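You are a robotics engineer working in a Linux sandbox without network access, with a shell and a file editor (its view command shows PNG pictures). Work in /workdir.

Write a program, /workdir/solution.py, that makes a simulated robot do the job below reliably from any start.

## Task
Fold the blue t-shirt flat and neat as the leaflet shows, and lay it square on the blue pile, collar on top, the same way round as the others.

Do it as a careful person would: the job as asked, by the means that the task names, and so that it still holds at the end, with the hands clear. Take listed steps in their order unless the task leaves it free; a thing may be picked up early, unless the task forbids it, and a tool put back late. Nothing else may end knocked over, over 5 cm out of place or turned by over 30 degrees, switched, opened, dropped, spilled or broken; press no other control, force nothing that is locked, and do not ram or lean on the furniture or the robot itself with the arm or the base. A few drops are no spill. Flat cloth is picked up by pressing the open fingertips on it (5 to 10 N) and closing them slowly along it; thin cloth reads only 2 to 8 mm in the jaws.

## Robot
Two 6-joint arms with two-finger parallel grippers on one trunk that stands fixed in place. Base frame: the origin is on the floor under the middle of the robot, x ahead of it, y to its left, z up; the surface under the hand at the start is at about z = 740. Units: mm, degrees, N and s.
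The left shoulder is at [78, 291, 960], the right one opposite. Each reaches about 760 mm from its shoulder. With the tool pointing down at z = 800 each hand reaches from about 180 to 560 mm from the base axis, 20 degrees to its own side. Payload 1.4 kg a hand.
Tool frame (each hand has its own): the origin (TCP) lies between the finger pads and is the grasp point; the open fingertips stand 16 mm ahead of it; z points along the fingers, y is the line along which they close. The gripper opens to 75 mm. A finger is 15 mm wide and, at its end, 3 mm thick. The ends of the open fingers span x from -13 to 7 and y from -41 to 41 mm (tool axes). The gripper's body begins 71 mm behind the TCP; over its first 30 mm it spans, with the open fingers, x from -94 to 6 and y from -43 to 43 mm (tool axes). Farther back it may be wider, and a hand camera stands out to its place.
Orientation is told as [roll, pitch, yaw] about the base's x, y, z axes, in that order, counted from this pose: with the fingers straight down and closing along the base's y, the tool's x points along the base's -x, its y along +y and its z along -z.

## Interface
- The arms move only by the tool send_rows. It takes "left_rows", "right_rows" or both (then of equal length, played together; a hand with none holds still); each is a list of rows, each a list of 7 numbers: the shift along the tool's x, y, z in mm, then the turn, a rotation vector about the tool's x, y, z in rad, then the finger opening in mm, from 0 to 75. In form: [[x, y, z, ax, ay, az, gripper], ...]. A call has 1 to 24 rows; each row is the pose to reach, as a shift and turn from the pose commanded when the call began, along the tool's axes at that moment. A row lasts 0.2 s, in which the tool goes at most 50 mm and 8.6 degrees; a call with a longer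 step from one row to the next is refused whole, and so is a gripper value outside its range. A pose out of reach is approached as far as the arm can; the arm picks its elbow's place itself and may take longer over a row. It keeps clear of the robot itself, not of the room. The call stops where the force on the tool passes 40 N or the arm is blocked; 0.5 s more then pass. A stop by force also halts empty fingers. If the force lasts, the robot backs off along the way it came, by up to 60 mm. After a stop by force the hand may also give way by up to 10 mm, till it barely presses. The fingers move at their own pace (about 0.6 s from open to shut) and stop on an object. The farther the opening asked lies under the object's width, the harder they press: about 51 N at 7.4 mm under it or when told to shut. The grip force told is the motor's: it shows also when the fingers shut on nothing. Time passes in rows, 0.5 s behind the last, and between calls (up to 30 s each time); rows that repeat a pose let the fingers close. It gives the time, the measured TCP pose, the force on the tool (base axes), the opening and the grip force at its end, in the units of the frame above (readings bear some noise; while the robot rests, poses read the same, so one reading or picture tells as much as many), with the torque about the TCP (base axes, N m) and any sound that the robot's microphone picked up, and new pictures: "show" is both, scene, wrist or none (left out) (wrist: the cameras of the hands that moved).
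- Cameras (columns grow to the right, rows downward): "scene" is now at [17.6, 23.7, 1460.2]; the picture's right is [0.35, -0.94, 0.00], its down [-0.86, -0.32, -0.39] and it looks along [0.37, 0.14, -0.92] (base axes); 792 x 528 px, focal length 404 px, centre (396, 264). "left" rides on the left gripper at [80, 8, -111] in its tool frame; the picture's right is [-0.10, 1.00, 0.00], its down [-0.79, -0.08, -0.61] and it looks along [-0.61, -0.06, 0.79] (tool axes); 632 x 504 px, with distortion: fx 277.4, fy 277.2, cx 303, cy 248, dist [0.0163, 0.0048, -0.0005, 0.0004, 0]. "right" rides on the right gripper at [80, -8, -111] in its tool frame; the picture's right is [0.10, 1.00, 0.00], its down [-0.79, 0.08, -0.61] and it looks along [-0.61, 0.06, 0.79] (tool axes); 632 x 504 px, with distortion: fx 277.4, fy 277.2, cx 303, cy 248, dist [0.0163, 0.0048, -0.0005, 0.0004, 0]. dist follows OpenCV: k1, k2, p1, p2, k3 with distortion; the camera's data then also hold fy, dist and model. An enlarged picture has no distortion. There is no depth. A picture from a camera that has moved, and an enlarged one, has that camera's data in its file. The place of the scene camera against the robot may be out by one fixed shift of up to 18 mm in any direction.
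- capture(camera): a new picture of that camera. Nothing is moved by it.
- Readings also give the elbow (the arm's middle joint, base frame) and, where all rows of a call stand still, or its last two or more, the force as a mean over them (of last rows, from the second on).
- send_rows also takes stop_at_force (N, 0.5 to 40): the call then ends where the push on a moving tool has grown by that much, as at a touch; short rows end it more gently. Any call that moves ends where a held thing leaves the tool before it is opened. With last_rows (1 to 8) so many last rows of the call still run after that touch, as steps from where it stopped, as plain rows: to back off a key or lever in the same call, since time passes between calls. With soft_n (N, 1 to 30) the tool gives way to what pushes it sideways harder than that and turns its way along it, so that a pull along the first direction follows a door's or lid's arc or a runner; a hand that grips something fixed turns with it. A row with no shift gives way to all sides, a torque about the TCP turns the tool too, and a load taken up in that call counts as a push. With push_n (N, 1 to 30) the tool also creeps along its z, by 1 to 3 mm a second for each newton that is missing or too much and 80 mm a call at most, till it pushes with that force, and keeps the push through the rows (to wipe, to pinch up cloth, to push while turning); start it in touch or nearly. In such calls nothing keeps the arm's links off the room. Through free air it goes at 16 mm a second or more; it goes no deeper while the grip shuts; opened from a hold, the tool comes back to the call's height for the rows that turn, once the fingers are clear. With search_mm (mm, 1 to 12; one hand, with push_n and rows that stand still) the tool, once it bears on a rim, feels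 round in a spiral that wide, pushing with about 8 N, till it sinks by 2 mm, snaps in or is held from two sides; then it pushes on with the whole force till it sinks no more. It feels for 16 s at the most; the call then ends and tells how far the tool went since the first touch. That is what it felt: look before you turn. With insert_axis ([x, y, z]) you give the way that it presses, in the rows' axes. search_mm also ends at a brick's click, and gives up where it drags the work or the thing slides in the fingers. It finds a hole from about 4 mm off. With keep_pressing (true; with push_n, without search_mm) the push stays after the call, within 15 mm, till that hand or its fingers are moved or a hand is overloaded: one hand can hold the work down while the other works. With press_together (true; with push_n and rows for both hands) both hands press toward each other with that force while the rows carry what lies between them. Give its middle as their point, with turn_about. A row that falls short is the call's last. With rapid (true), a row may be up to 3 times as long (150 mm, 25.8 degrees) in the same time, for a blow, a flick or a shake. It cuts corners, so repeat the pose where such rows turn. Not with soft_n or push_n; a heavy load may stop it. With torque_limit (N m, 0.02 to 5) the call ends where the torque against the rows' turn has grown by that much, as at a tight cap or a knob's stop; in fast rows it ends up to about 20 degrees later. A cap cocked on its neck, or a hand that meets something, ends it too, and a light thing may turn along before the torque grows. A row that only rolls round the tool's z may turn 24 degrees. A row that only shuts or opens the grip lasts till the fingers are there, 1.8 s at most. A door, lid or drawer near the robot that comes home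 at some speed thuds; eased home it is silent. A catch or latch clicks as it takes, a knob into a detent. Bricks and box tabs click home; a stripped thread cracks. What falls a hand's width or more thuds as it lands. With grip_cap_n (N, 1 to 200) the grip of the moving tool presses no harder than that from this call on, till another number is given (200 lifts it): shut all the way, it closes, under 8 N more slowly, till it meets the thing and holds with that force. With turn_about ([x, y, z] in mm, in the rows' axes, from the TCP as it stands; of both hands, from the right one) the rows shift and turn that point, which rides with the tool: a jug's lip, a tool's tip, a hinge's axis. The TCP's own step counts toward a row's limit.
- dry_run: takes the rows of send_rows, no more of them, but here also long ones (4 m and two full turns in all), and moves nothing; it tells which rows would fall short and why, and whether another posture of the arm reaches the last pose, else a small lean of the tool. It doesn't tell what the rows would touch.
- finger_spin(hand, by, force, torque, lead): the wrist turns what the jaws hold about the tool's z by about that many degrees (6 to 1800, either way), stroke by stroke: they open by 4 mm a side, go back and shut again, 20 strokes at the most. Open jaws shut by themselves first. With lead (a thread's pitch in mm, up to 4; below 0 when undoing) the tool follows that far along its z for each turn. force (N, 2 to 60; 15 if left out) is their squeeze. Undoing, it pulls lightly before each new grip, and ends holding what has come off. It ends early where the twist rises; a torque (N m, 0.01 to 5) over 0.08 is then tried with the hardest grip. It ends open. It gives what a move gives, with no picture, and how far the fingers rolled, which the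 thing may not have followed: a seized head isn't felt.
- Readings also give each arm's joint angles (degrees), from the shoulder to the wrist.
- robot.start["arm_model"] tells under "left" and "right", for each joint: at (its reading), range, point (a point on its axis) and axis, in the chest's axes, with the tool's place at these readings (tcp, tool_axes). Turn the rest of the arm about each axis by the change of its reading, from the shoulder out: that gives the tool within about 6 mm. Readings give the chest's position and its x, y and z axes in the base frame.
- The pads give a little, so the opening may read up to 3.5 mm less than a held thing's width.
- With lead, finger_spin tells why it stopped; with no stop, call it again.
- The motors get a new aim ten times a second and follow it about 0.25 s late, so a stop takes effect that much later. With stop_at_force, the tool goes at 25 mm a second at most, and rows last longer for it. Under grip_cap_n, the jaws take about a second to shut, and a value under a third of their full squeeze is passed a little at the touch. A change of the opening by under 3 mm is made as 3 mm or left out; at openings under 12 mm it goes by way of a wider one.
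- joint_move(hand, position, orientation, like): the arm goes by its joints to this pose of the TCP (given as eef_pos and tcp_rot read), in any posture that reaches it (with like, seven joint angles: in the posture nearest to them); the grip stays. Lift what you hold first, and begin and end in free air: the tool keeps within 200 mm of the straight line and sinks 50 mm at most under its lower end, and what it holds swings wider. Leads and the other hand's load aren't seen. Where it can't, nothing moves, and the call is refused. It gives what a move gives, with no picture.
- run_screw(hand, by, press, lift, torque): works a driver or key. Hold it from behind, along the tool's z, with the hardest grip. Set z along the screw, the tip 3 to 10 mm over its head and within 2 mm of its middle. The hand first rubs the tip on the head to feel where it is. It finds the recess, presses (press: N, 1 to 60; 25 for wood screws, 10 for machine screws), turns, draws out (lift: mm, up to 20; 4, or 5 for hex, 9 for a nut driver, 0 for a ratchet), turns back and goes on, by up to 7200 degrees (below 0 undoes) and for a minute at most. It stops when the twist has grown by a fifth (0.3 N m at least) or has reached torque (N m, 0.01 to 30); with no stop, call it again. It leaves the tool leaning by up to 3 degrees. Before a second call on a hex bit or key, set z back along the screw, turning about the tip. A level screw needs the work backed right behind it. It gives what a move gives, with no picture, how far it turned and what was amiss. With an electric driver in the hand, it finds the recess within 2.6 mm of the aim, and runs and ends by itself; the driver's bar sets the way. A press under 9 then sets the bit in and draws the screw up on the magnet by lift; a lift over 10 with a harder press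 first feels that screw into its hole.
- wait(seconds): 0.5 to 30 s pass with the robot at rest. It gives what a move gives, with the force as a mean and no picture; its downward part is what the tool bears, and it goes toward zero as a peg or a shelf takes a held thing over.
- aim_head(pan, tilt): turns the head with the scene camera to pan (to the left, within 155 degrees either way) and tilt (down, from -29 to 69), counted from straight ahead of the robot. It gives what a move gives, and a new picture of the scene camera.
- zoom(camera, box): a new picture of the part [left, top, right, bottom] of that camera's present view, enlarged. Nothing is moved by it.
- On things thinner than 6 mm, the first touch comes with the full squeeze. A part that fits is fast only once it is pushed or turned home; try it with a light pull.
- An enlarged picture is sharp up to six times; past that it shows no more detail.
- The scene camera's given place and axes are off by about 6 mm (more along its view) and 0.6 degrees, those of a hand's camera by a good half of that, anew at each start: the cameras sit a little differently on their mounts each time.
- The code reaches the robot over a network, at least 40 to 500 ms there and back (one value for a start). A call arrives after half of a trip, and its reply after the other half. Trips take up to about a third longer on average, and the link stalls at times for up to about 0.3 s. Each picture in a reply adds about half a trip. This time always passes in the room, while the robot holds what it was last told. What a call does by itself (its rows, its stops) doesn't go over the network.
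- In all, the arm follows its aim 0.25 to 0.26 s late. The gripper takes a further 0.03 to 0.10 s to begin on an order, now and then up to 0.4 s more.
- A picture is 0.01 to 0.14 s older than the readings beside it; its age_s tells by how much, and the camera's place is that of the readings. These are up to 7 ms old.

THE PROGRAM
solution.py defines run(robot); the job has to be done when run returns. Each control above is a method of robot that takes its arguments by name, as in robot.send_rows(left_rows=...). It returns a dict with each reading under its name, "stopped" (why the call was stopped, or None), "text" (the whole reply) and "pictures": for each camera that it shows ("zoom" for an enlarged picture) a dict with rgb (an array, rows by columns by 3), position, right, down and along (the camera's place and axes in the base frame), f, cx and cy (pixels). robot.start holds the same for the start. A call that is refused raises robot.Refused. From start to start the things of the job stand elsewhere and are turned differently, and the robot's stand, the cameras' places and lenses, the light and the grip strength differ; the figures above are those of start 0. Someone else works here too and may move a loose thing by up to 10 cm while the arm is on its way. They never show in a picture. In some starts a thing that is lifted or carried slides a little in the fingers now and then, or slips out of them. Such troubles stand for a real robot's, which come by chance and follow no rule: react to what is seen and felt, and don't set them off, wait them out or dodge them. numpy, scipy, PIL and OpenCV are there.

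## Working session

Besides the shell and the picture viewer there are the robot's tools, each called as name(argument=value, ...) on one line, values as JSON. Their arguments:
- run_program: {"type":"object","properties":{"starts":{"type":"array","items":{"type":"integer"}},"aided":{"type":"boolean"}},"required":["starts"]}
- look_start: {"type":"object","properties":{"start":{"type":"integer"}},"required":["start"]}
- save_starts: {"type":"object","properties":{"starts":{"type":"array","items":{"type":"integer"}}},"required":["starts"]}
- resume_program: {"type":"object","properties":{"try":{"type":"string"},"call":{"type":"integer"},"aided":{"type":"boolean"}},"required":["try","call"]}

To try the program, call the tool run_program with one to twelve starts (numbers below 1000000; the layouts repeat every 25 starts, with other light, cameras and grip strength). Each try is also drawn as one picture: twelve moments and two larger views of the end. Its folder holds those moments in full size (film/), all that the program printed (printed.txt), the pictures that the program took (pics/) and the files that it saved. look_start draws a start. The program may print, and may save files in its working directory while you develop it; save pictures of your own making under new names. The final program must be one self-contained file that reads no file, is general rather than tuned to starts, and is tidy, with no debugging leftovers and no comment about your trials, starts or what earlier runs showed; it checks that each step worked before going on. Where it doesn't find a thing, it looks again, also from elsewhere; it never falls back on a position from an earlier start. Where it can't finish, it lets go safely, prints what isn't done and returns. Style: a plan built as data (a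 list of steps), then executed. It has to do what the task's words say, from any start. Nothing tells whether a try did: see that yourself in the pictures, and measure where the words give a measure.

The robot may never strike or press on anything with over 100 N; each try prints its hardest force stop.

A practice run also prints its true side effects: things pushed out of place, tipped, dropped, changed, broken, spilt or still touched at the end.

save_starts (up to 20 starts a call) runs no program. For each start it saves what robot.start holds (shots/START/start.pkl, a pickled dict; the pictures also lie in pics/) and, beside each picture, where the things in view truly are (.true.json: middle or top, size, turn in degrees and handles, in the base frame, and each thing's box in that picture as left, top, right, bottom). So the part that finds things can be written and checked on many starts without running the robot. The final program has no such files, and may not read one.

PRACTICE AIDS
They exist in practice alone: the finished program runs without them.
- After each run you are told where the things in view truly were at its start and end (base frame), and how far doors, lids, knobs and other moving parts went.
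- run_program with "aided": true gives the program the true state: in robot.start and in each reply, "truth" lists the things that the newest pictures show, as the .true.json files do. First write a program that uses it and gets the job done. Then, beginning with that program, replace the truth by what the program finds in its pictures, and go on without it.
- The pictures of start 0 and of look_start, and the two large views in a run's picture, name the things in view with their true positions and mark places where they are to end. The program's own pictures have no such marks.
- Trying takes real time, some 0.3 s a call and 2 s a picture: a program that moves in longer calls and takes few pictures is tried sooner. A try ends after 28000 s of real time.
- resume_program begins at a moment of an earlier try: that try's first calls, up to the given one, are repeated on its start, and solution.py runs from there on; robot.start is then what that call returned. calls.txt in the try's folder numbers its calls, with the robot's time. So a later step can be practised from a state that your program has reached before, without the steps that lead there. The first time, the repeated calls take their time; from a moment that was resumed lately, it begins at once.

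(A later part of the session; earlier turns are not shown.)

```bash
cd /workdir/src && cat b_see.py
```

```text
# ---------------------------------------------------------------- the shirt's shape

class Spot:
    """A place on the table with a direction: u runs from hem to collar, v to the left of that."""

    def __init__(self, point, angle):
        self.point, self.angle = vec(point[0], point[1], TABLE), float(angle)
        self.u, self.v = heading(angle), heading(angle + 90)

    def at(self, u, v=0.0, z=0.0):
        return self.point + sum(np.multiply.outer(*pair) for pair in ((u, self.u), (v, self.v), (z, UP)))

    def moved(self, u, v=0.0, by=0.0):
        return Spot(self.at(u, v), self.angle + by)

    def local(self, point):
        return (point - self.point) @ self.u, (point - self.point) @ self.v

    def near(self, other, distance, angle):
        return np.linalg.norm(self.point - other.point) < distance and abs(wrap(self.angle - other.angle)) < angle

    def corners(self, u, v, z=0.0):
        return self.at(*grid([-u, u], [-v, v], [0, z]))

    def __repr__(self):  # DEV
        return f"Spot(({self.point[0]:.1f},{self.point[1]:.1f}),{self.angle:.1f})"  # DEV


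def polyline(corners, step=8.0):
    corners = np.array(corners, float)
    return np.concatenate([np.linspace(a, b, int(np.linalg.norm(b - a) / step) + 1, endpoint=False)
                           for a, b in zip(corners, corners[1:])])


NECK = 434.0                        # from the hem to the back of the neck
LEFT_HALF = polyline([(0, 0), (0, 166), (260, 165), (247, 200), (337, 256), (404, 137), (431, 72),
                      (445, 52), (436, 30), (NECK, 0)], 4)
OUTLINE = np.r_[LEFT_HALF, LEFT_HALF * (1, -1)][::2]
COLLAR = OUTLINE[(OUTLINE[:, 0] > 400) & (abs(OUTLINE[:, 1]) < 75)]
BLUE, YELLOW, RED, WHITE = range(4)
PRINT = np.array([(u, v + middle, ink) for ink, middle in ((YELLOW, 41), (RED, 0), (WHITE, -41))
                  for u in (-16, -6, 6, 16) for v in (-13, 0, 13)]
                 + [(u, v, YELLOW) for u in (34, 42) for v in (-40, 0, 40)]
                 + [(u, v + side, BLUE) for u in (27, 38) for v in (-40, 0, 40) for side in (-14, 14)]
                 + [(-24, v, BLUE) for v in range(-50, 51, 20)]
                 + [(u, v, BLUE) for u in (-12, 0, 12) for v in (-65, 65)], float)
PILE = (115.0, 95.0, 42.0)          # half length, half width and height
THICK = 24.0                        # of the folded shirt at its print
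PRINT_TO_PILE = 48.0                # from the print of the top shirt to the pile's middle


# ---------------------------------------------------------------- seeing

def project(cam, points):
    d = points - cam["position"]
    depth = np.maximum(d @ cam["along"], 1.0)
    return np.stack([cam["cx"] + cam["f"] * (d @ cam["right"]) / depth,
                     cam["cy"] + cam["f"] * (d @ cam["down"]) / depth], -1)


def cast(cam, pixels, z):
    """Where the rays through these pixels meet the height z."""
    rays = (cam["along"] + (pixels[..., :1] - cam["cx"]) / cam["f"] * cam["right"]
            + (pixels[..., 1:] - cam["cy"]) / cam["f"] * cam["down"])
    return cam["position"] + rays * ((z - cam["position"][2]) / rays[..., 2:])


def blue(rgb):
    c = cv2.GaussianBlur(rgb.astype(np.float32), (0, 0), 0.8)
    return (c[..., 2] - c[..., 0]) / (c[..., 2] + c[..., 0] + 25) > 0.06


def opened(mask, size):
    return cv2.morphologyEx(mask.astype(np.uint8), cv2.MORPH_OPEN, np.ones((size, size)))


def rim(mask):
    return mask - cv2.erode(mask, np.ones((3, 3), np.uint8))


def nearness(mask, reach):
    return np.maximum(1 - cv2.distanceTransform(1 - mask, cv2.DIST_L2, 3) / reach, 0)


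def outlines(mask):
    return cv2.findContours(mask, cv2.RETR_EXTERNAL, cv2.CHAIN_APPROX_NONE)[0]


class View:
    """A picture redrawn as seen from above at one height; pixel [i, j] is i mm ahead, j to the left."""

    CORNER, SIZE = vec(100, -560, 0), (760, 1300)

    def __init__(self, cam, height):
        self.cam, self.z = cam, TABLE + height
        lens = np.array([[cam["f"], 0, cam["cx"]], [0, cam["f"], cam["cy"]], [0, 0, 1]], float)
        plane = np.c_[vec(0, 1, 0), vec(1, 0, 0), self.CORNER + self.z * UP - cam["position"]]
        warp = lens @ np.array([cam["right"], cam["down"], cam["along"]]) @ plane
        self.rgb = cv2.warpPerspective(cam["rgb"], warp, self.SIZE[::-1], flags=cv2.INTER_LINEAR | cv2.WARP_INVERSE_MAP)
        mask = opened(blue(self.rgb), 3)
        self.blue = mask > 0
        self.cloth = cv2.drawContours(mask, outlines(mask), -1, 1, -1)
        self.hidden_to = cast(cam, project(cam, vec(PLATE[1][0], 0, PLATE[1][2])), self.z)[0] + 10

    def index(self, points):
        ij = np.clip(np.rint(points - self.CORNER)[..., :2], 0, np.array(self.SIZE) - 1).astype(int)
        return ij[..., 0], ij[..., 1]

    def shadow(self, corners):
        """The part of the view that a body with these corners covers."""
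        seen = cast(self.cam, project(self.cam, corners), self.z) - self.CORNER
        return cv2.convexHull(seen[:, 1::-1].astype(np.int32))

    def without(self, pile):
        cv2.fillConvexPoly(self.cloth, self.shadow(pile.corners(PILE[0] + 12, PILE[1] + 12, PILE[2])), 0)
        return self

    def piece(self):
        """Outline of the largest piece of cloth, or None."""
        found = max(outlines(self.cloth), key=cv2.contourArea, default=None)
        if found is None or cv2.contourArea(found) < 20000:
            return None
        return self.CORNER + np.c_[found[:, 0, ::-1], np.full(len(found), TABLE)]

    def reach(self, starts, direction, limit=480):
        """How far the cloth goes on from each start."""
        on = self.cloth[self.index(starts[..., None, :] + np.arange(limit)[:, None] * direction)]
        return on.argmin(-1) - 0.5

    def band(self, spot, stations):
        """The spot, set on the middle line of a band of cloth, and the band's widths at these stations."""
        for _ in range(2):
            left, right = (self.reach(spot.at(stations), s * spot.v) for s in (1, -1))
            slope, offset = np.polyfit(stations, (left - right) / 2, 1)
            spot = spot.moved(0, offset, np.degrees(np.arctan(slope)))
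        return spot, left + right

    def match(self, score, marks, guess, reach, swing, turn_step=3.0):
        """The spot near the guess where the marks (u, v, layer) gather the most score, and its mean."""
        layer, step = marks[:, 2].astype(int), 6.0
        for _ in range(4):
            dx, dy = grid(*[np.arange(-np.ceil(reach / step), np.ceil(reach / step) + 1) * step] * 2)
            shifts, best = np.c_[dx, dy, 0 * dx], (-np.inf, None)
            for by in np.arange(-swing, swing + 1e-6, turn_step or 1):
                spot = guess.moved(0, 0, by)
                total = score[(layer, *self.index(spot.at(marks[:, 0], marks[:, 1]) + shifts[:, None]))].mean(1)
                if total.max() > best[0]:
                    best = (total.max(), Spot(spot.point + shifts[total.argmax()], spot.angle))
            guess, reach, swing, step, turn_step = best[1], 1.5 * step, 1.6 * turn_step, step / 2.5, turn_step / 2.5
        return guess, best[0]

    def match_outline(self, outline, guess, reach=60, swing=15, turn_step=3.0):
        edge = rim(self.cloth)
        edge[:max(int(self.hidden_to - self.CORNER[0]), 0)] = 0
        return self.match(nearness(edge, 9)[None], np.c_[outline, np.zeros(len(outline))], guess, reach, swing, turn_step)

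    def match_edge(self, points, reach=28):
        """The least shift that lays these points on a border between cloth and bare table, and the share that fit."""
        _, g, b = np.moveaxis(cv2.GaussianBlur(self.rgb.astype(np.float32), (0, 0), 0.8), -1, 0)
        cloth, table = opened(b - g > 0.04 * g + 1, 3), opened((g - b > 0.15 * g + 12) | (g > 235), 3)
        near = nearness(rim(cloth) & cv2.dilate(table, np.ones((13, 13))), 5)
        shifts = np.stack(grid(*[np.arange(-reach, reach + 1.0)] * 2, [0]), -1)
        fit = near[self.index(points + shifts[:, None])].mean(1)
        best = np.argmax(fit - 0.002 * abs(shifts).sum(1))
        return shifts[best], fit[best]

    def inks(self):
        r, g, b = np.moveaxis(cv2.GaussianBlur(self.rgb.astype(np.float32), (0, 0), 1.0), -1, 0)
        inked = (cv2.morphologyEx(self.cloth, cv2.MORPH_CLOSE, np.ones((25, 25))) > 0) & ~self.blue & (r > 90)
        red = inked & (r - g > np.maximum(0.17 * r, g - b))
        yellow = inked & (g - b > np.maximum(0.2 * r, r - g))
        layers = [self.blue, yellow, red, inked & ~red & ~yellow]
        return np.array([cv2.GaussianBlur(m.astype(np.float32), (0, 0), 3.0) for m in layers])

    def match_print(self, guess, reach, swing):
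        """The three coloured blocks on the chest: the middle of the red one."""
        return self.match(self.inks(), PRINT, guess, reach, swing)

    def find_print(self):
        """The same, wherever it lies."""
        inks = self.inks()
        centres = cv2.connectedComponentsWithStats(opened(inks[RED] > 0.5, 9))[3][1:]
        found = [self.match(inks, PRINT, Spot(self.CORNER[:2] + c[::-1], 0), 12, 180) for c in centres]
        return max(found, key=lambda f: f[1], default=(None, 0))


def camera(picture, error=0.0):
    cam = {key: np.asarray(picture[key]) for key in ("rgb", "right", "down", "along", "f", "cx", "cy")}
    return {**cam, "position": np.array(picture["position"], float) - error}


def mount_error(cam, tip, axes, gap, reach=28):
    """By how many pixels a hand's camera shows its own open fingertips off their place."""
    errors = []
    for side in (1, -1):
        place = project(cam, tip + axes @ vec(7, side * (gap / 2 + 1.5), 0))
        column, row = place.astype(int) - reach
        seen = cam["rgb"][row:row + 3 * reach, column:column + 2 * reach]
        level = np.where(blue(seen), 255, seen.max(-1))
        dark = opened(level < 2 * max(np.percentile(level, 8), 25), 3)
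        finger = max(outlines(dark), key=cv2.contourArea, default=np.zeros((1, 1, 2)))[:, 0]
        errors.append(finger[finger[:, 1] < finger[:, 1].min() + 2].mean(0) + (column, row) - place)
    log("mount", *errors)  # DEV
    return np.mean(errors, 0) * (np.linalg.norm(errors[0] - errors[1]) < 14)


class Eyes:
    """The cameras, with their places corrected by where they see the fingers."""

    def __init__(self, robot, arms):
        self.robot, self.arms, self.error, self.whole = robot, arms, np.zeros(3), None
        self.head_poses = cycle([(12, 64), (25, 58), (0, 58)])
        if robot.start["clock"] > 1: self.mounts = None; return  # DEV
        self.mounts = {h: mount_error(camera(robot.start["pictures"][h]), *arms.measured(h), arms.gap[h]) for h in HANDS}

    def corrected(self, picture):
        return camera(picture, self.error)

    def from_hand(self, hand, picture, height):
        cam = camera(picture)
        cam["cx"], cam["cy"] = self.mounts[hand] + (cam["cx"], cam["cy"])
        return View(cam, height)

    def look_elsewhere(self):
        pan, tilt = next(self.head_poses)
        self.whole = self.robot.aim_head(pan=pan, tilt=tilt)["pictures"]["scene"]

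    def zoom(self, points):
        """An enlarged picture that takes in these points."""
        pixels, size = project(self.corrected(self.whole), points), np.array(self.whole["rgb"].shape[1::-1])
        half = min((np.ptp(pixels, axis=0) / size).max(), 1.0) * size / 2
        middle = np.clip((pixels.min(0) + pixels.max(0)) / 2, half, size - half)
        box = [int(round(edge)) for edge in np.r_[middle - half, middle + half]]
        return self.robot.zoom(camera="scene", box=box)["pictures"]["zoom"]

    def view(self, points, height):
        return View(self.corrected(self.zoom(points)), height)

    def fingertip_error(self, tip, axes):
        """How far from its reading a shut fingertip is seen, where it stands out against blue cloth."""
        cam = self.corrected(self.zoom(Spot(tip, 0).corners(55, 55) + (tip[2] - TABLE) * UP))
        rows, columns = np.nonzero(opened(~blue(cam["rgb"]), 5))
        seen = cast(cam, np.c_[columns, rows], tip[2]) - tip
        along = tip - cast(cam, project(cam, tip - 10 * axes[:, 2]), tip[2])
        seen = seen[np.linalg.norm(seen, axis=1) < 45]
        depth = seen @ along / np.linalg.norm(along)
        if len(seen) < 500 or depth.max() > 38:
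            return None
        return seen[depth > depth.max() - 2].mean(0) + vec(4.5, 1.7, 0)    # the edge that shows is the near one
```

```bash
cd /workdir/src && sed -n 1,420p c_job.py
```

```text
# ---------------------------------------------------------------- the job

PARK = {h: (vec(130, 520 * SIDE[h], 965), ori(60 * SIDE[h])) for h in HANDS}
WORK_AREA = Spot((465, 100), 0).corners(295, 500)
GYRATION = 120.0                    # mean radius at which the table bears the pile
PACKET_Y, LANDING_Y = -75.0, 175.0  # where packet and pile lie side by side for both hands
SPREAD = {"sleeve": (330, 226), "hem": (20, 133)}       # (u, v) of the pinches on a side that lies spread out
TRIES = 3


class Grip(namedtuple("Grip", "point inward opening axes")):
    """A pinch: where the inner finger stands, the way from the outer finger to it, the opening, the tool's axes."""

    def middle(self, height):
        return self.point - self.inward * self.opening / 2 + height * UP

    def leaning(self, by):
        """The same with the outer finger lower, so that it bears on the cloth and gathers it."""
        return self._replace(axes=turn(np.cross(self.inward, UP), by) @ self.axes)


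def glide(start, goal):
    """Spots along the steady bend that leads from the start to the goal."""
    by = wrap(goal.angle - start.angle)
    chord = goal.point - start.point
    share = np.linspace(0, 1, int(np.linalg.norm(chord) / 15) + 2)
    length = share * np.sinc(share * by / 360) / np.sinc(by / 360)
    return [Spot(start.point + turn(UP, (s - 1) * by / 2) @ chord * k, start.angle + s * by) for s, k in zip(share, length)]


def push_line(start, goal):
    """For pushing the pile along that bend: the heading into the side to push on, the push's skew, and its place."""
    by = wrap(goal.angle - start.angle)
    u, v = start.moved(0, 0, by / 2).local(goal.point)
    side = 90 * round(np.degrees(np.arctan2(v, u)) / 90)
    skew = np.arctan2(v, u) - np.radians(side)
    lever = GYRATION**2 * np.radians(by) / max(np.hypot(u, v), 1)
    return side, np.degrees(skew), -(lever + PILE[side // 90 % 2] * np.sin(np.clip(skew, -0.2, 0.2)))


class Job:
    def __init__(self, robot):
        self.arms = Arms(robot)
        self.eyes = Eyes(robot, self.arms)
        self.picture = None                         # of the whole work area
        self.shirt = None                           # at the hem's middle
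        self.first_hem = self.first_side = None     # the hem's x as found, and the side that is folded first
        self.loose = SPREAD                         # what is still to fold in on the present side
        self.outline = OUTLINE                      # (u, v) round the shirt, later round the packet
        self.off_middle = 0.0                       # the collar's v on the strip
        self.packet = self.length = None            # at its middle
        self.pile = self.home = None                # at its middle: now, and where it belongs
        self.top, self.print_to_pile = PILE[2], (PRINT_TO_PILE, 0, 0)

    # ------------------------------------------------------------ finding things

    def survey(self):
        self.arms.travel(PARK)
        self.eyes.look_elsewhere()
        self.picture = self.eyes.zoom(WORK_AREA)

    def locate(self):
        cam = self.eyes.corrected(self.picture)
        mark, score = View(cam, self.top).find_print()
        log("pile", mark, score)  # DEV
        if score < 0.5:
            return False
        self.set_pile(mark.moved(*self.print_to_pile))
        view = View(cam, 2).without(self.pile)
        piece = view.piece()
        if piece is None:
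            return False
        self.shirt, score = view.match_outline(OUTLINE, Spot((piece.min(0) + piece.max(0)) / 2, 0).moved(-NECK / 2))
        log("shirt", self.shirt, score)  # DEV
        self.first_hem, self.first_side = self.shirt.point[0], -1 if self.shirt.point[1] > 0 else 1
        frame = turn(vec(0, 1, 0), 30)      # the leaflet leans back behind the shirt's left shoulder
        self.arms.obstacles["leaflet"] = (self.shirt.at(NECK, 435) + frame @ vec(50, 0, 150), frame, vec(50, 300, 160))
        return score > 0.4

    def set_pile(self, spot):
        self.pile = spot
        self.arms.obstacles["pile"] = (spot.point, turn(UP, spot.angle), vec(*PILE[:2], self.top))

    def calibrate(self):
        """Set the camera's height by the shirt's size, and its place by the fingertips held over the shirt."""
        view = View(self.eyes.corrected(self.picture), 2)
        scale = max(np.arange(0.955, 1.046, 0.005), key=lambda s: view.match_outline(OUTLINE * s, self.shirt, 8, 1)[1])
        self.eyes.error[2] += (view.cam["position"][2] - view.z) * (1 - 1 / scale)
        for ahead in (430, 460, 400):
            tips = {h: self.shirt.at(ahead - self.shirt.point[0], 70 * SIDE[h]) for h in HANDS}
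            tips = {h: p + (view.cam["position"] - p) * 0.105 for h, p in tips.items()}
            axes = {h: turn(vec(0, 1, 0), 12) @ ori(-90 * SIDE[h], 35) for h in HANDS}
            self.arms.travel({h: (tips[h], axes[h]) for h in HANDS}, dict.fromkeys(HANDS, 0))
            errors = [e for h in HANDS if (e := self.eyes.fingertip_error(*self.arms.measured(h))) is not None]
            log("scale", scale, "tips", errors)  # DEV
            if len(errors) == 2 and np.linalg.norm(errors[0] - errors[1]) < 32:
                self.eyes.error += np.mean(errors, 0)
                return
        print("The fingertips were not seen clearly; going on with the camera's given place.")

    def look(self, spot, half_length, half_width, height):
        """Take the arms out of the way and look at the cloth about this spot."""
        self.arms.travel(PARK)
        for area in (spot.corners(half_length, half_width), WORK_AREA, WORK_AREA):
            view = self.eyes.view(area, height).without(self.pile)
            if view.piece() is not None:
                return view
            self.eyes.look_elsewhere()
        raise Failed("the shirt is not in sight")

    def seen_pile(self):
        """Where the print on its top shirt shows the pile to be, or None."""
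        view = self.eyes.view(self.pile.corners(250, 250), self.top)
        mark, score = view.match_print(self.pile.moved(*-np.array(self.print_to_pile)), 120, 45)
        log("pile", mark.moved(*self.print_to_pile), score)  # DEV
        return mark.moved(*self.print_to_pile) if score > 0.55 else None

    def find_pile(self):
        self.arms.travel(PARK)
        for _ in range(TRIES):
            if spot := self.seen_pile():
                return self.set_pile(spot)
            self.eyes.look_elsewhere()
        raise Failed("the pile is not in sight")

    def pile_moved(self):
        """A glance past the arms: True if the pile is not where it was."""
        spot = self.seen_pile()
        moved = spot is not None and not spot.near(self.pile, 15, 8)
        if moved:
            self.set_pile(spot)
        return moved

    def find_packet(self):
        """Measure the folded shirt on the table."""
        view = self.look(self.packet, 230, 230, 20)
        piece = view.piece()
        middle, _, angle = cv2.minAreaRect(piece[:, :2].astype(np.float32))
        spot = Spot(middle, self.packet.angle + wrap(angle - self.packet.angle, 90))
        spot, widths = view.band(spot, np.linspace(-80, 60, 11))
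        across = spot.at(0, np.linspace(-60, 60, 13))
        fold, collar = np.median(view.reach(across, -spot.u)), view.reach(across, spot.u).max()
        self.length = fold + collar - P("LB", 6)
        self.packet = spot.moved(self.length / 2 - fold)
        self.outline = np.c_[self.packet.local(piece[::4])]
        log("packet", self.packet, "length", self.length, widths)  # DEV
        if widths.max() > 235 or not 170 < self.length < 270:
            raise Failed("the shirt does not lie folded to the size of the pile")

    # ------------------------------------------------------------ taking and leaving cloth

    def grip_at(self, hand, point, inward, opening, spread, ahead, other=None):
        """The roomiest pinch that closes within the spread of the inward heading and points about so far ahead."""
        off, flip, tilt = grid(np.arange(-spread, spread + 1, 5.0), [-90, 90], np.arange(-35, 38, 5.0))
        ways = np.array([heading(inward + a) for a in off])
        axes = turn(np.cross(ways, UP), P("GL", 3)) @ ori(inward + off + flip, tilt)
        eye = axes @ CAMERA_IN_TOOL     # the stand must not hide the fingertips from the hand's camera
        hidden = PLATE[1][0] - point[0] + 18 - eye[:, 0] * np.minimum(85 / eye[:, 2], 1)
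        middle = point - ways * opening / 2
        tips = np.stack([middle - 4 * UP, point - 4 * UP + 0 * ways, middle + 50 * UP], 1)
        balls = other and posture(OTHER[hand], other.point, other.axes)[2]
        cost = (abs(off) + 0.3 * abs(tilt * np.sign(axes[:, 0, 0]) + ahead)
                + 500 * (hidden > 8) + 0.5 * np.maximum(hidden + 15, 0))
        i, room = self.arms.choose(hand, tips, np.repeat(axes[:, None], 3, 1), cost, balls)
        log("grip", hand, point, "off", off[i], "yaw", inward + off[i] + flip[i], "tilt", tilt[i], "gap", other and round(arm_gap(posture(hand, point, axes[i])[2], balls)), "room", round(room))  # DEV
        return Grip(point, ways[i], opening, axes[i])

    def sight(self, hand, grip, picture, outline, height):
        """The pinch moved to where the hand's own picture shows the cloth, but clear of the robot's stand."""
        near = outline[np.linalg.norm(outline - grip.point, axis=1) < 105]
        offset, score = self.eyes.from_hand(hand, picture, height).match_edge(near) if len(near) else (None, 0)
        log("sighted", hand, offset, score, "h", height)  # DEV
        _D.setdefault("sights", []).append((hand, grip.point, outline, height, picture, self.eyes.mounts)); _pk.dump(_D["sights"], open("sights.pkl", "wb"))  # DEV
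        if score < 0.12:
            raise Missed("the cloth's edge is not where it was seen")
        offsets = offset + np.outer(np.arange(0, 25, 2), (1, 0, 0))
        room = self.arms.slack(hand, grip.middle(-4) + offsets, grip.axes)[0]
        return grip._replace(point=grip.point + offsets[np.argmax(room >= min(room.max(), 0))])

    def set_down(self, grips, thickness, force):
        """Press the open fingertips on the cloth."""
        arms = self.arms
        heights = (thickness + 14, thickness + 14, 8 + thickness / 5)
        arms.move({h: [(g.middle(z + arms.droop(h, g.opening)), g.axes, g.opening) for z in heights] for h, g in grips.items()})
        arms.press(grips, force)

    def close(self, grips):
        """Draw the outer fingers along the table to the inner ones."""
        arms, shares = self.arms, np.minimum(np.arange(1, 10) / 7, 1)
        ways = {h: g.inward * g.opening / 2 + (arms.droop(h, 0) - arms.droop(h, g.opening)) * UP for h, g in grips.items()}
        arms.move({h: [(arms.aim[h][0] + ways[h] * s, None, g.opening * (1 - s)) for s in shares] for h, g in grips.items()})

    def pinch(self, planned, outline, thickness, force=4.5):
        """Take the cloth by its edge. Gives how far from the plan each hand found it."""
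        arms = self.arms
        arms.travel({h: (g.middle(thickness + 50), g.axes) for h, g in planned.items()}, dict.fromkeys(planned, 75))
        arms.move({h: [(g.middle(thickness + 16 + arms.droop(h, 75)), None, None)] for h, g in planned.items()}, show="wrist")
        pictures = arms.last["pictures"]
        first = {h: self.sight(h, g, pictures[h], outline, 3) for h, g in planned.items()}
        self.set_down(first, thickness, force)
        # The pictures are slanted, so they tell more once the table's height has been felt.
        grips = {h: self.sight(h, g, pictures[h], outline, arms.ground[h] - TABLE + 1) for h, g in planned.items()}
        astray = [h for h in grips if np.linalg.norm(grips[h].point - first[h].point) > 4]
        empty = list(grips)
        for lean, more, least in ((0, 0, 1.8), (4, 2.5, 1.5), (-3, 5, 0.8)):
            if astray:
                arms.shift(dict.fromkeys(astray, 22 * UP), gap=25)
                self.set_down({h: grips[h].leaning(lean) for h in astray}, thickness, force + more)
            self.close({h: grips[h] for h in empty})
            astray = empty = [h for h in empty if not arms.holds(h, least)]
            if not empty:
                return {h: grips[h].point - planned[h].point for h in grips}
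            log("MISSED", empty)  # DEV
        raise Missed("the cloth could not be pinched")

    def play(self, poses, **options):
        if not self.arms.move(poses, **options) or not all(map(self.arms.holds, poses)):
            raise Missed("the cloth was not carried all the way")

    def carry(self, tips, **options):
        """Carry the pinched cloth along {hand: tips}."""
        self.play(self.arms.course(tips, {h: self.arms.aim[h][1] for h in tips}), **options)

    def abreast(self, stations, apart):
        """Poses of two hands that face each other and close along u, at stations (spot, height, pitch, give).

        The hands lean away from the robot, by the same angle times each station's give, as far as reach asks."""
        tilts, best = np.arange(10, 56, 5.0), None
        tips = {h: np.array([spot.at(0, apart * SIDE[h], z) for spot, z, *_ in stations]) for h in HANDS}
        for lean in range(0, 61, 10):
            axes = {h: np.stack([turn(spot.v, pitch - give * lean) @ ori(np.clip(spot.angle, -14, 20) - 90 * SIDE[h], tilts)
                                 for spot, _, pitch, give in stations], 1) for h in HANDS}
            (left, left_balls), (right, right_balls) = (self.arms.slack(h, tips[h], axes[h]) for h in HANDS)
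            room = np.minimum(np.minimum.outer(left.min(-1), right.min(-1)),
                              arm_gap(left_balls[:, None], right_balls).min(-1) - 10)
            merit = np.minimum(room, 12) - 0.1 * (np.add.outer(abs(tilts - 30), abs(tilts - 30)) + lean)
            picks = np.unravel_index(merit.argmax(), merit.shape)
            if best is None or merit.max() > best[0]:
                best = merit.max(), {h: list(zip(tips[h], axes[h][i])) for h, i in zip(HANDS, picks)}
                note = tilts[list(picks)], lean, round(room[picks])  # DEV
        log("abreast", *note[:2], "room", note[2])  # DEV
        return best[1]

    def let_go(self, sweeps, opening):
        """Open, stroke the pinched part flat and lift the hands off."""
        tips = {h: self.arms.aim[h][0] + (self.arms.droop(h, opening) - self.arms.droop(h, 0)) * UP for h in sweeps}
        self.arms.move({h: [(tips[h], None, opening)] * 2 + [(tips[h] + by, None, None)] for h, by in sweeps.items()}, step=12)
        self.arms.lift(list(sweeps))

    def lay(self, tips, sweeps, opening, wanted=None):
        """Carry the cloth along {hand: tips} and leave it there."""
        count = len(next(iter(tips.values())))
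        poses = self.arms.course({h: np.r_[tips[h], [tips[h][-1] + sweeps[h]]] for h in tips},
                                 wanted or {h: self.arms.aim[h][1] for h in tips},
                                 np.minimum(np.arange(1, count + 2) / count, 1))
        self.play({h: poses[h][:-1] for h in poses})
        self.let_go(sweeps, opening)

    def withdraw(self):
        """Put down what is held, open the hands and take them out of the way."""
        arms = self.arms
        holding = [h for h in HANDS if arms.holds(h) and arms.aim[h][0][2] > TABLE + 90]
        if holding:
            arms.move(arms.course({h: np.linspace(arms.aim[h][0], (*arms.aim[h][0][:2], TABLE + 80), 6)[1:] for h in holding},
                                  {h: arms.aim[h][1] for h in holding}))
        arms.shift(dict.fromkeys(HANDS, 0 * UP), gap=30, hold=2)
        if low := [h for h in HANDS if arms.aim[h][0][2] < TABLE + 110]:
            arms.lift(low, 70)
        arms.travel(PARK)

    def twirl(self, start, goal, height):
        """One hand's open fingertips bear on the packet, and slide and turn it from the start to the goal."""
        arms, choices = self.arms, []
        share = np.r_[0, np.linspace(0, 1, 26), 1]
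        tips = start.at(0, 0, height) + np.outer(share, goal.point - start.point)
        tips[[0, -1], 2] += 60
        way, first = grid([-1, 1], np.arange(-180, 180, 10.0))
        by = way * (way * (goal.angle - start.angle) % 360)
        by += np.clip(by / 3, -P("LAG", 15), P("LAG", 15))      # the cloth trails the fingers
        axes = ori(first[:, None] + np.outer(by, share))
        for h in HANDS:
            i, room = arms.choose(h, tips, axes, abs(by) / 10 + abs(wrap(first + by / 2 - goal.angle, 180)) / 30)
            choices.append((min(room, 15) - abs(by[i]) / 10, h, i))
        _, hand, i = max(choices)
        log("twirl", hand, by[i], "first", first[i], "room", _ + abs(by[i]) / 10)  # DEV
        arms.travel({hand: (tips[0], axes[i, 0])}, {hand: 75})
        arms.move({hand: [(tips[1], None, None)]})
        arms.press([hand], P("TF", 4))
        tips[1:-1, 2] = arms.aim[hand][0][2]
        arms.move({hand: [(tip, a, None) for tip, a in zip(tips[1:-1], axes[i, 1:-1])]}, step=12, smooth=True)
        arms.lift([hand], 70)

    # ------------------------------------------------------------ sides and sleeves in

    def fold_side(self, order):
        """One hand takes the sleeve and the other the side by the hem; both lay them over the back."""
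        side, shirt = self.first_side * order, self.shirt
        far, near = HANDS[::side]
        inward, outward = shirt.angle - 90 * side, shirt.v * side
        spots = {**SPREAD, **self.loose}
        (u, v), cuff = spots["hem"], shirt.at(*spots["sleeve"] * vec(1, side))
        corner = shirt.at(max(u, 190 - shirt.at(0, v * side)[0]), v * side)
        hem = self.grip_at(near, corner, inward, 34, 20, 0, self.grip_at(far, cuff, inward, 30, 45, 18))
        parts = {"sleeve": (far, self.grip_at(far, cuff, inward, 30, 45, 18, hem)), "hem": (near, hem)}
        grips = dict(parts[name] for name in self.loose)
        self.pinch(grips, shirt.at(*self.outline[self.outline[:, 1] * side > 105].T), 4, 5.5)
        # The first side also draws the shirt toward the middle, where both hands reach the second.
        pull = max(-side * shirt.point[1] - np.interp(shirt.point[0], (200, 295), (28, 0)), 0) * (order > 0 and len(grips) > 1)
        t, tips = np.linspace(0, np.pi, P("N", 32) + 1)[1:], {}
        arcs = {far: (2 * (spots["sleeve"][1] - P("LF", 97)), P("HF", 95), 55 if side > 0 else 15),
                near: (2 * (v - P("LN", 97.5)), P("HN", 34), 10)}
        for h in grips:
            way, arch, clear = arcs[h]
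            height = np.maximum(arch * np.sin(t) + 3 + 12 * t / np.pi, clear * (t < 1.5) * (pull > 8))
            start = self.arms.measured(h)[0] * (1, 1, 0) + (self.arms.ground[h] + self.arms.droop(h, 0)) * UP
            tips[h] = start + np.outer(pull + way / 2 * (np.cos(t) - 1), outward) + np.outer(height, UP)
        if pull > 8:
            self.carry({h: np.linspace(self.arms.measured(h)[0] + 8 * UP, tips[h][0], 6) for h in tips}, step=12)
        self.shirt = shirt.moved(0, side * (pull + 8))
        self.lay(tips, {h: -outward * (25 if h == far else 20) for h in tips}, 24)

    def side_is_in(self, order):
        side = self.first_side * order
        view = self.look(self.shirt.moved(NECK / 2), 300, 320, 4)
        half = np.c_[OUTLINE[:, 0], np.minimum(OUTLINE[:, 1] * self.first_side, 88) * self.first_side]
        self.shirt, score = view.match_outline(half[half[:, 1] * side < 70], self.shirt, 110 if order > 0 else 30)
        stations = np.linspace(60, 400, 18)
        edge = view.reach(self.shirt.at(stations), self.shirt.v * side)
        log("half", self.shirt, score, edge[::2])  # DEV
        if score < 0.3:
            raise Failed("the shirt's outline is no longer recognised")
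        widest = np.argmax(edge * (stations > 250))
        found = {"sleeve": (stations[widest], edge[widest] - 28), "hem": (30, min(edge[:5].max(), 165) - 31)}
        if loose := {name: spot for name, spot in found.items() if spot[1] > 105}:
            seen = view.piece()[::4]
            self.loose = loose
            self.outline = np.r_[np.c_[self.shirt.local(seen[seen[:, 0] > view.hidden_to])], OUTLINE[OUTLINE[:, 0] == 0]]
            return False
        self.loose, self.outline = SPREAD, OUTLINE
        if order < 0:
            self.find_strip(view)
        return True

    def find_strip(self, view=None):
        """Measure the shirt with both sides in."""
        view = view or self.look(self.shirt.moved(NECK / 2), 300, 250, 4)
        strip, widths = view.band(self.shirt, np.linspace(60, 390, 15))
        collar, _ = view.match_outline(COLLAR, strip, 50, 0, 0)
        ahead, self.off_middle = strip.local(collar.point)
        hem = 100 - np.median(view.reach(strip.at(100, np.linspace(-60, 60, 7)), -strip.u))
        self.shirt = strip.moved(hem if strip.at(hem)[0] > view.hidden_to else ahead)
        self.outline = np.c_[self.shirt.local(view.piece()[::4])]
        log("strip", self.shirt, "length", ahead + NECK - hem, "off", self.off_middle, _, widths)  # DEV
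        if widths.max() > 235:
            raise Failed("the sides do not lie folded in")

    def too_near(self, line):
        return line - self.shirt.at(0, vec(-70, 70))[:, 0].min()

    def draw_clear(self, line):
        """Slide the shirt away by its neck till its hem lies at this x, so that the hands have room there."""
        short = self.too_near(line)
        if short < 10:
            return
        start, choices = self.shirt.at(NECK - 26), []
        tips = self.shirt.at(*grid(NECK - 26 + vec(0, short), [0], [0, 50]))
        tilt, spin = grid(np.arange(0, 61, 5.0), np.arange(-90, 91, 15.0))
        for h in HANDS:
            way = start - arm_base(h)
            axes = ori(np.degrees(np.arctan2(way[1], way[0])), tilt, spin)
            i, room = self.arms.choose(h, tips, np.repeat(axes[:, None], 4, 1), 0.3 * tilt + 0.05 * abs(spin))
            choices.append((min(room, 15) - tilt[i] / 10, h, axes[i]))
        _, hand, axes = max(choices)
        log("drag", hand, short, "room", _)  # DEV
        self.arms.travel({hand: (start + 50 * UP, axes)}, {hand: 0})
        self.arms.move({hand: [(start + 9 * UP, None, None)]})
        self.arms.press([hand], 4)
        self.arms.shift({hand: (short + 4) * self.shirt.u}, step=8)
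        self.arms.lift([hand])
        self.shirt = self.shirt.moved(short)

    def corner_is_clear(self, line):
        return self.side_is_in(1) and self.too_near(line) < 20

    def hem_is_clear(self, line):
        self.find_strip()
        return self.too_near(line) < 14

    # ------------------------------------------------------------ hem to collar

    def facing(self, spot, pitch=0.0):
        """Axes for two hands that face each other across the spot and close along its u."""
        return {h: turn(spot.v, pitch) @ ori(spot.angle - 90 * SIDE[h], 30) for h in HANDS}

    def fold_hem(self):
        """Both hands raise the hem, draw the strip in, and lay the hem on the collar."""
        shirt, axes = self.shirt, self.facing(self.shirt)
        across = {h: P("HV", 64) * SIDE[h] for h in HANDS}
        offsets = self.pinch({h: Grip(shirt.at(32, across[h]), shirt.u, 36, axes[h]).leaning(P("HL", 6)) for h in HANDS},
                             shirt.at(*self.outline.T), 14)
        top = Spot((230, np.clip(shirt.point[1], -40, 40)), shirt.angle)
        tops = {h: top.at(0, across[h]) + offsets[h] for h in HANDS}
        self.carry({h: np.linspace(self.arms.aim[h][0], tops[h] + 190 * UP, 9)[1:] for h in HANDS}, step=20)
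        view = self.eyes.view(top.moved(260).corners(130, 150), 4)
        lying, score = view.match_outline(self.outline[self.outline[:, 0] > 330], top.moved(305 - NECK), 50, 9)
        log("collar", np.array(top.local(lying.at(NECK))), lying.angle - top.angle, score)  # DEV
        end = lying.moved(self.outline[:, 0].max() - P("HS", 52))
        t = np.linspace(0, np.pi / 2, 13)[1:]
        self.packet = end.moved(-70)
        self.lay({h: tops[h] + np.outer(np.sin(t), end.at(0, across[h]) - top.at(0, across[h]))
                  + np.outer(30 + 160 * np.cos(t), UP) for h in HANDS},
                 dict.fromkeys(HANDS, 25 * end.u), 24, self.facing(end, 15))

    def hem_is_up(self):
        if self.packet is None:
            self.find_strip()
            return False
        self.find_packet()
```

```bash
cd /workdir/src && sed -n 421,900p c_job.py
```

```text
        return True

    # ------------------------------------------------------------ turned over, on the pile

    def turned(self):
        return Spot((max(self.first_hem + 92, 350), PACKET_Y), 183)

    def turn_round(self):
        """Turn the packet so that its fold lies away from the robot."""
        self.twirl(self.packet, self.turned(), 14)
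        self.packet = self.turned()

    def is_turned(self):
        self.find_packet()
        return self.packet.near(self.turned(), 35, 16)

    def slide(self, goal, leans, clearance):
        """The left hand's open fingers push the pile over the table by one of its sides."""
        pile, arms = self.pile, self.arms
        side, _, offset = push_line(pile, goal)
        half, across = PILE[:2][::-1 if side % 180 else 1]
        offset = np.clip(offset, 58 - across, across - 58)
        faces = [s.moved(0, 0, side).moved(-half - P("PG", 6), offset) for s in glide(pile, goal)]
        faces = [faces[0].moved(-clearance)] * 2 + faces + [faces[-1].moved(-24)] * 2
        tips = np.array([f.point for f in faces])
        tips[[0, -1], 2] += self.top + 45
        lean, spin, roll = grid(leans, [0, 180], np.arange(-15, 16, 5))
        axes = ori(np.array([f.angle for f in faces]), lean[:, None], spin[:, None])
        axes = np.array([[turn(f.u, r) for f in faces] for r in roll]) @ axes
        del arms.obstacles["pile"]
        i, room = arms.choose("left", tips, axes, 0.3 * abs(lean - leans[0]) + (180 - spin) / 30 + 2 * abs(roll))
        log("slide", pile, goal, "side", side, "skew", _, "offset", offset, "lean", lean[i], "spin", spin[i], "roll", roll[i], "room", round(room))  # DEV
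        self.set_pile(pile)
        if room < -30:
            raise Failed("the hand has no room to slide the pile")
        arms.travel({"left": (tips[0], axes[i, 0])}, {"left": 75})
        if self.pile_moved():
            raise Missed("the pile has been moved")
        arms.move({"left": [(tips[1] + (8 + arms.droop("left", 75)) * UP, None, None)]}, step=20)
        arms.press(["left"], 3)
        if arms.ground["left"] > TABLE + 13:
            raise Missed("the fingers came down on something beside the pile")
        self.home = self.home or pile
        tips[1:-1, 2] = arms.measured("left")[0][2] + P("PH", 4)
        arms.move({"left": [(tip, a, None) for tip, a in zip(tips[1:-2], axes[i, 1:-2])]}, step=16, smooth=True)
        self.set_pile(goal)
        arms.move({"left": [(tip, None, None) for tip in tips[-2:]]})

    def fetch_pile(self):
        """The pile stands beyond the right hand's reach: slide it nearer, to where a straight push brings it."""
        def effort(spot):
            _, skew, offset = push_line(self.pile, spot)
            return (skew / 3) ** 2 + (offset / 45) ** 2 + ((spot.point[0] - 410) / 60) ** 2 + ((spot.angle + 3) / 12) ** 2
        self.find_pile()
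        spots = [Spot((x, LANDING_Y), angle) for angle in range(-24, 21, 2)
                 for x in np.arange(self.first_hem + 120, min(self.first_hem + 290, 526), 5)]
        self.slide(min(spots, key=effort), [0, -10, 10, -20, 20, -30], 24)

    def pile_is_near(self):
        self.find_pile()
        return self.pile.point[1] < LANDING_Y + 50 and abs(self.pile.angle) < 35

    def way_over(self, fold, depth):
        """Both hands' poses from the pinch at the fold, up, and down onto the pile from its collar's end."""
        end = self.pile.moved(depth - self.length / 2 + P("DU", -6), P("DV", 0))
        high = PILE[2] + self.length - depth + P("CLR", 18)
        t = np.linspace(0, 1, 13)
        along, height = 100 * (2 - np.sin(t * np.pi / 2) - t), PILE[2] + P("EZ", 22) + 72 * (np.cos(t * np.pi / 2) + 1 - t)
        stations = [(fold.moved(-5), 0, 8, 0), (fold.moved(-depth), 0, 8, 0), (fold.moved(-depth - 20), 80, 8, 0.2),
                    (fold.moved(-depth - 50), high, 0, 0.7), (end.moved(205), high, 0, 1)]
        stations += [(end.moved(a), z, -P("EP", 10) * s, 1 - s) for a, z, s in zip(along, height, t)]
        return self.abreast(stations, P("FV", 60))

    def turn_over(self):
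        """Both hands lift the packet by its fold and lay it on the pile, face up."""
        def sighted(first, last):
            return {h: [(tip + offsets[h], axes, None) for tip, axes in poses[h][first:last]] for h in HANDS}
        fold, opening = Spot(self.packet.at(-self.length / 2), wrap(self.packet.angle + 180)), P("FO", 44)
        poses = self.way_over(fold, opening - 8)
        offsets = self.pinch({h: Grip(poses[h][1][0], -fold.u, opening, poses[h][1][1]) for h in HANDS},
                             self.packet.at(*self.outline.T), 40)
        self.play(sighted(2, 5), step=25, hold=1)
        if self.pile_moved():
            poses = self.way_over(fold, opening - 8)
        self.play(sighted(4, None))
        self.arms.shift(dict.fromkeys(HANDS, 0 * UP), show="wrist"); self.eyes.zoom(self.pile.corners(190, 190))  # DEV
        self.let_go(dict.fromkeys(HANDS, -P("SW", 25) * self.pile.u), P("REL", 30))

    def find_on_pile(self):
        """Find the packet on the pile by its print."""
        self.arms.travel(PARK)
        mark, score = self.eyes.view(self.pile.corners(190, 190), PILE[2] + THICK).match_print(self.pile, 90, 40)
        self.packet = mark.moved(P("PU", 151) - self.length / 2, -self.off_middle)
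        log("on pile", np.array(self.pile.local(self.packet.point)), wrap(mark.angle - self.pile.angle), score)  # DEV
        if score < 0.5:
            raise Failed("the shirt does not lie face up on the pile")
        self.top, self.print_to_pile = PILE[2] + THICK, (*mark.local(self.pile.point), self.pile.angle - mark.angle)
        self.set_pile(self.pile)

    def is_over(self):
        self.arms.travel(PARK)
        if self.eyes.view(self.packet.corners(230, 230), 20).without(self.pile).piece() is not None:
            self.find_packet()
            return False
        self.find_on_pile()
        return True

    def square_up(self):
        if not self.packet.near(self.pile, P("SQ", 100), 30):
            self.twirl(self.packet, self.pile, self.top - 8)

    def is_square(self):
        self.find_on_pile()
        return self.packet.near(self.pile, P("SQ2", 100), 30)

    def return_pile(self):
        self.slide(self.home, P("RL", [20, 30, 10, 0]), 48)

    def pile_is_home(self):
        self.find_pile()
        log("home", np.array(self.home.local(self.pile.point)), self.pile.angle - self.home.angle)  # DEV
        return self.pile.near(self.home, 25, 14)

    def perform(self, step):
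        """Act and check, again while the check finds things as they were."""
        reason = "it did not come out right"
        for _ in range(TRIES):
            try:
                step.act(self, *step.arguments)
            except Missed as trouble:
                log("RETRY", trouble)  # DEV
                reason = trouble
                self.withdraw()
            if step.check(self, *step.arguments):
                return
            log("AGAIN", step.name)  # DEV
        raise Failed(reason)


# What is done, how it is checked, what both are given, and whether it is done even after a failure.
Step = namedtuple("Step", "name act check arguments always", defaults=[(), False])

PLAN = [
    Step("find the shirt and the pile", Job.survey, Job.locate),
    Step("set the camera by the fingertips", Job.calibrate, Job.locate),
    Step("fold the first side and sleeve in", Job.fold_side, Job.side_is_in, (1,)),
    Step("make room at the other corner", Job.draw_clear, Job.corner_is_clear, (184,)),
    Step("fold the second side and sleeve in", Job.fold_side, Job.side_is_in, (-1,)),
    Step("make room at the hem", Job.draw_clear, Job.hem_is_clear, (228,)),
    Step("fold the hem to the collar", Job.fold_hem, Job.hem_is_up),
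    Step("turn the packet round", Job.turn_round, Job.is_turned),
    Step("slide the pile within reach of both hands", Job.fetch_pile, Job.pile_is_near),
    Step("turn the packet over onto the pile", Job.turn_over, Job.is_over),
    Step("square it on the pile", Job.square_up, Job.is_square),
    Step("slide the pile back to its place", Job.return_pile, Job.pile_is_home, always=True),
]


def run(robot):
    job, undone = Job(robot), []
    first = dev_begin(job, robot)  # DEV
    for step in PLAN:
        if dev_step(job, PLAN.index(step), first, step.name): continue  # DEV
        if undone and not (step.always and job.home):
            undone += [] if step.always else [step.name]
            continue
        try:
            job.perform(step)
        except (Failed, robot.Refused) as trouble:
            log("FAILED", step.name, trouble)  # DEV
            print(f"Could not {step.name}: {trouble}.")
            undone.append(step.name)
            with suppress(Failed, robot.Refused):
                job.withdraw()
    print("Not done: " + "; ".join(undone) if undone else "The shirt is folded and lies on the pile.")
```

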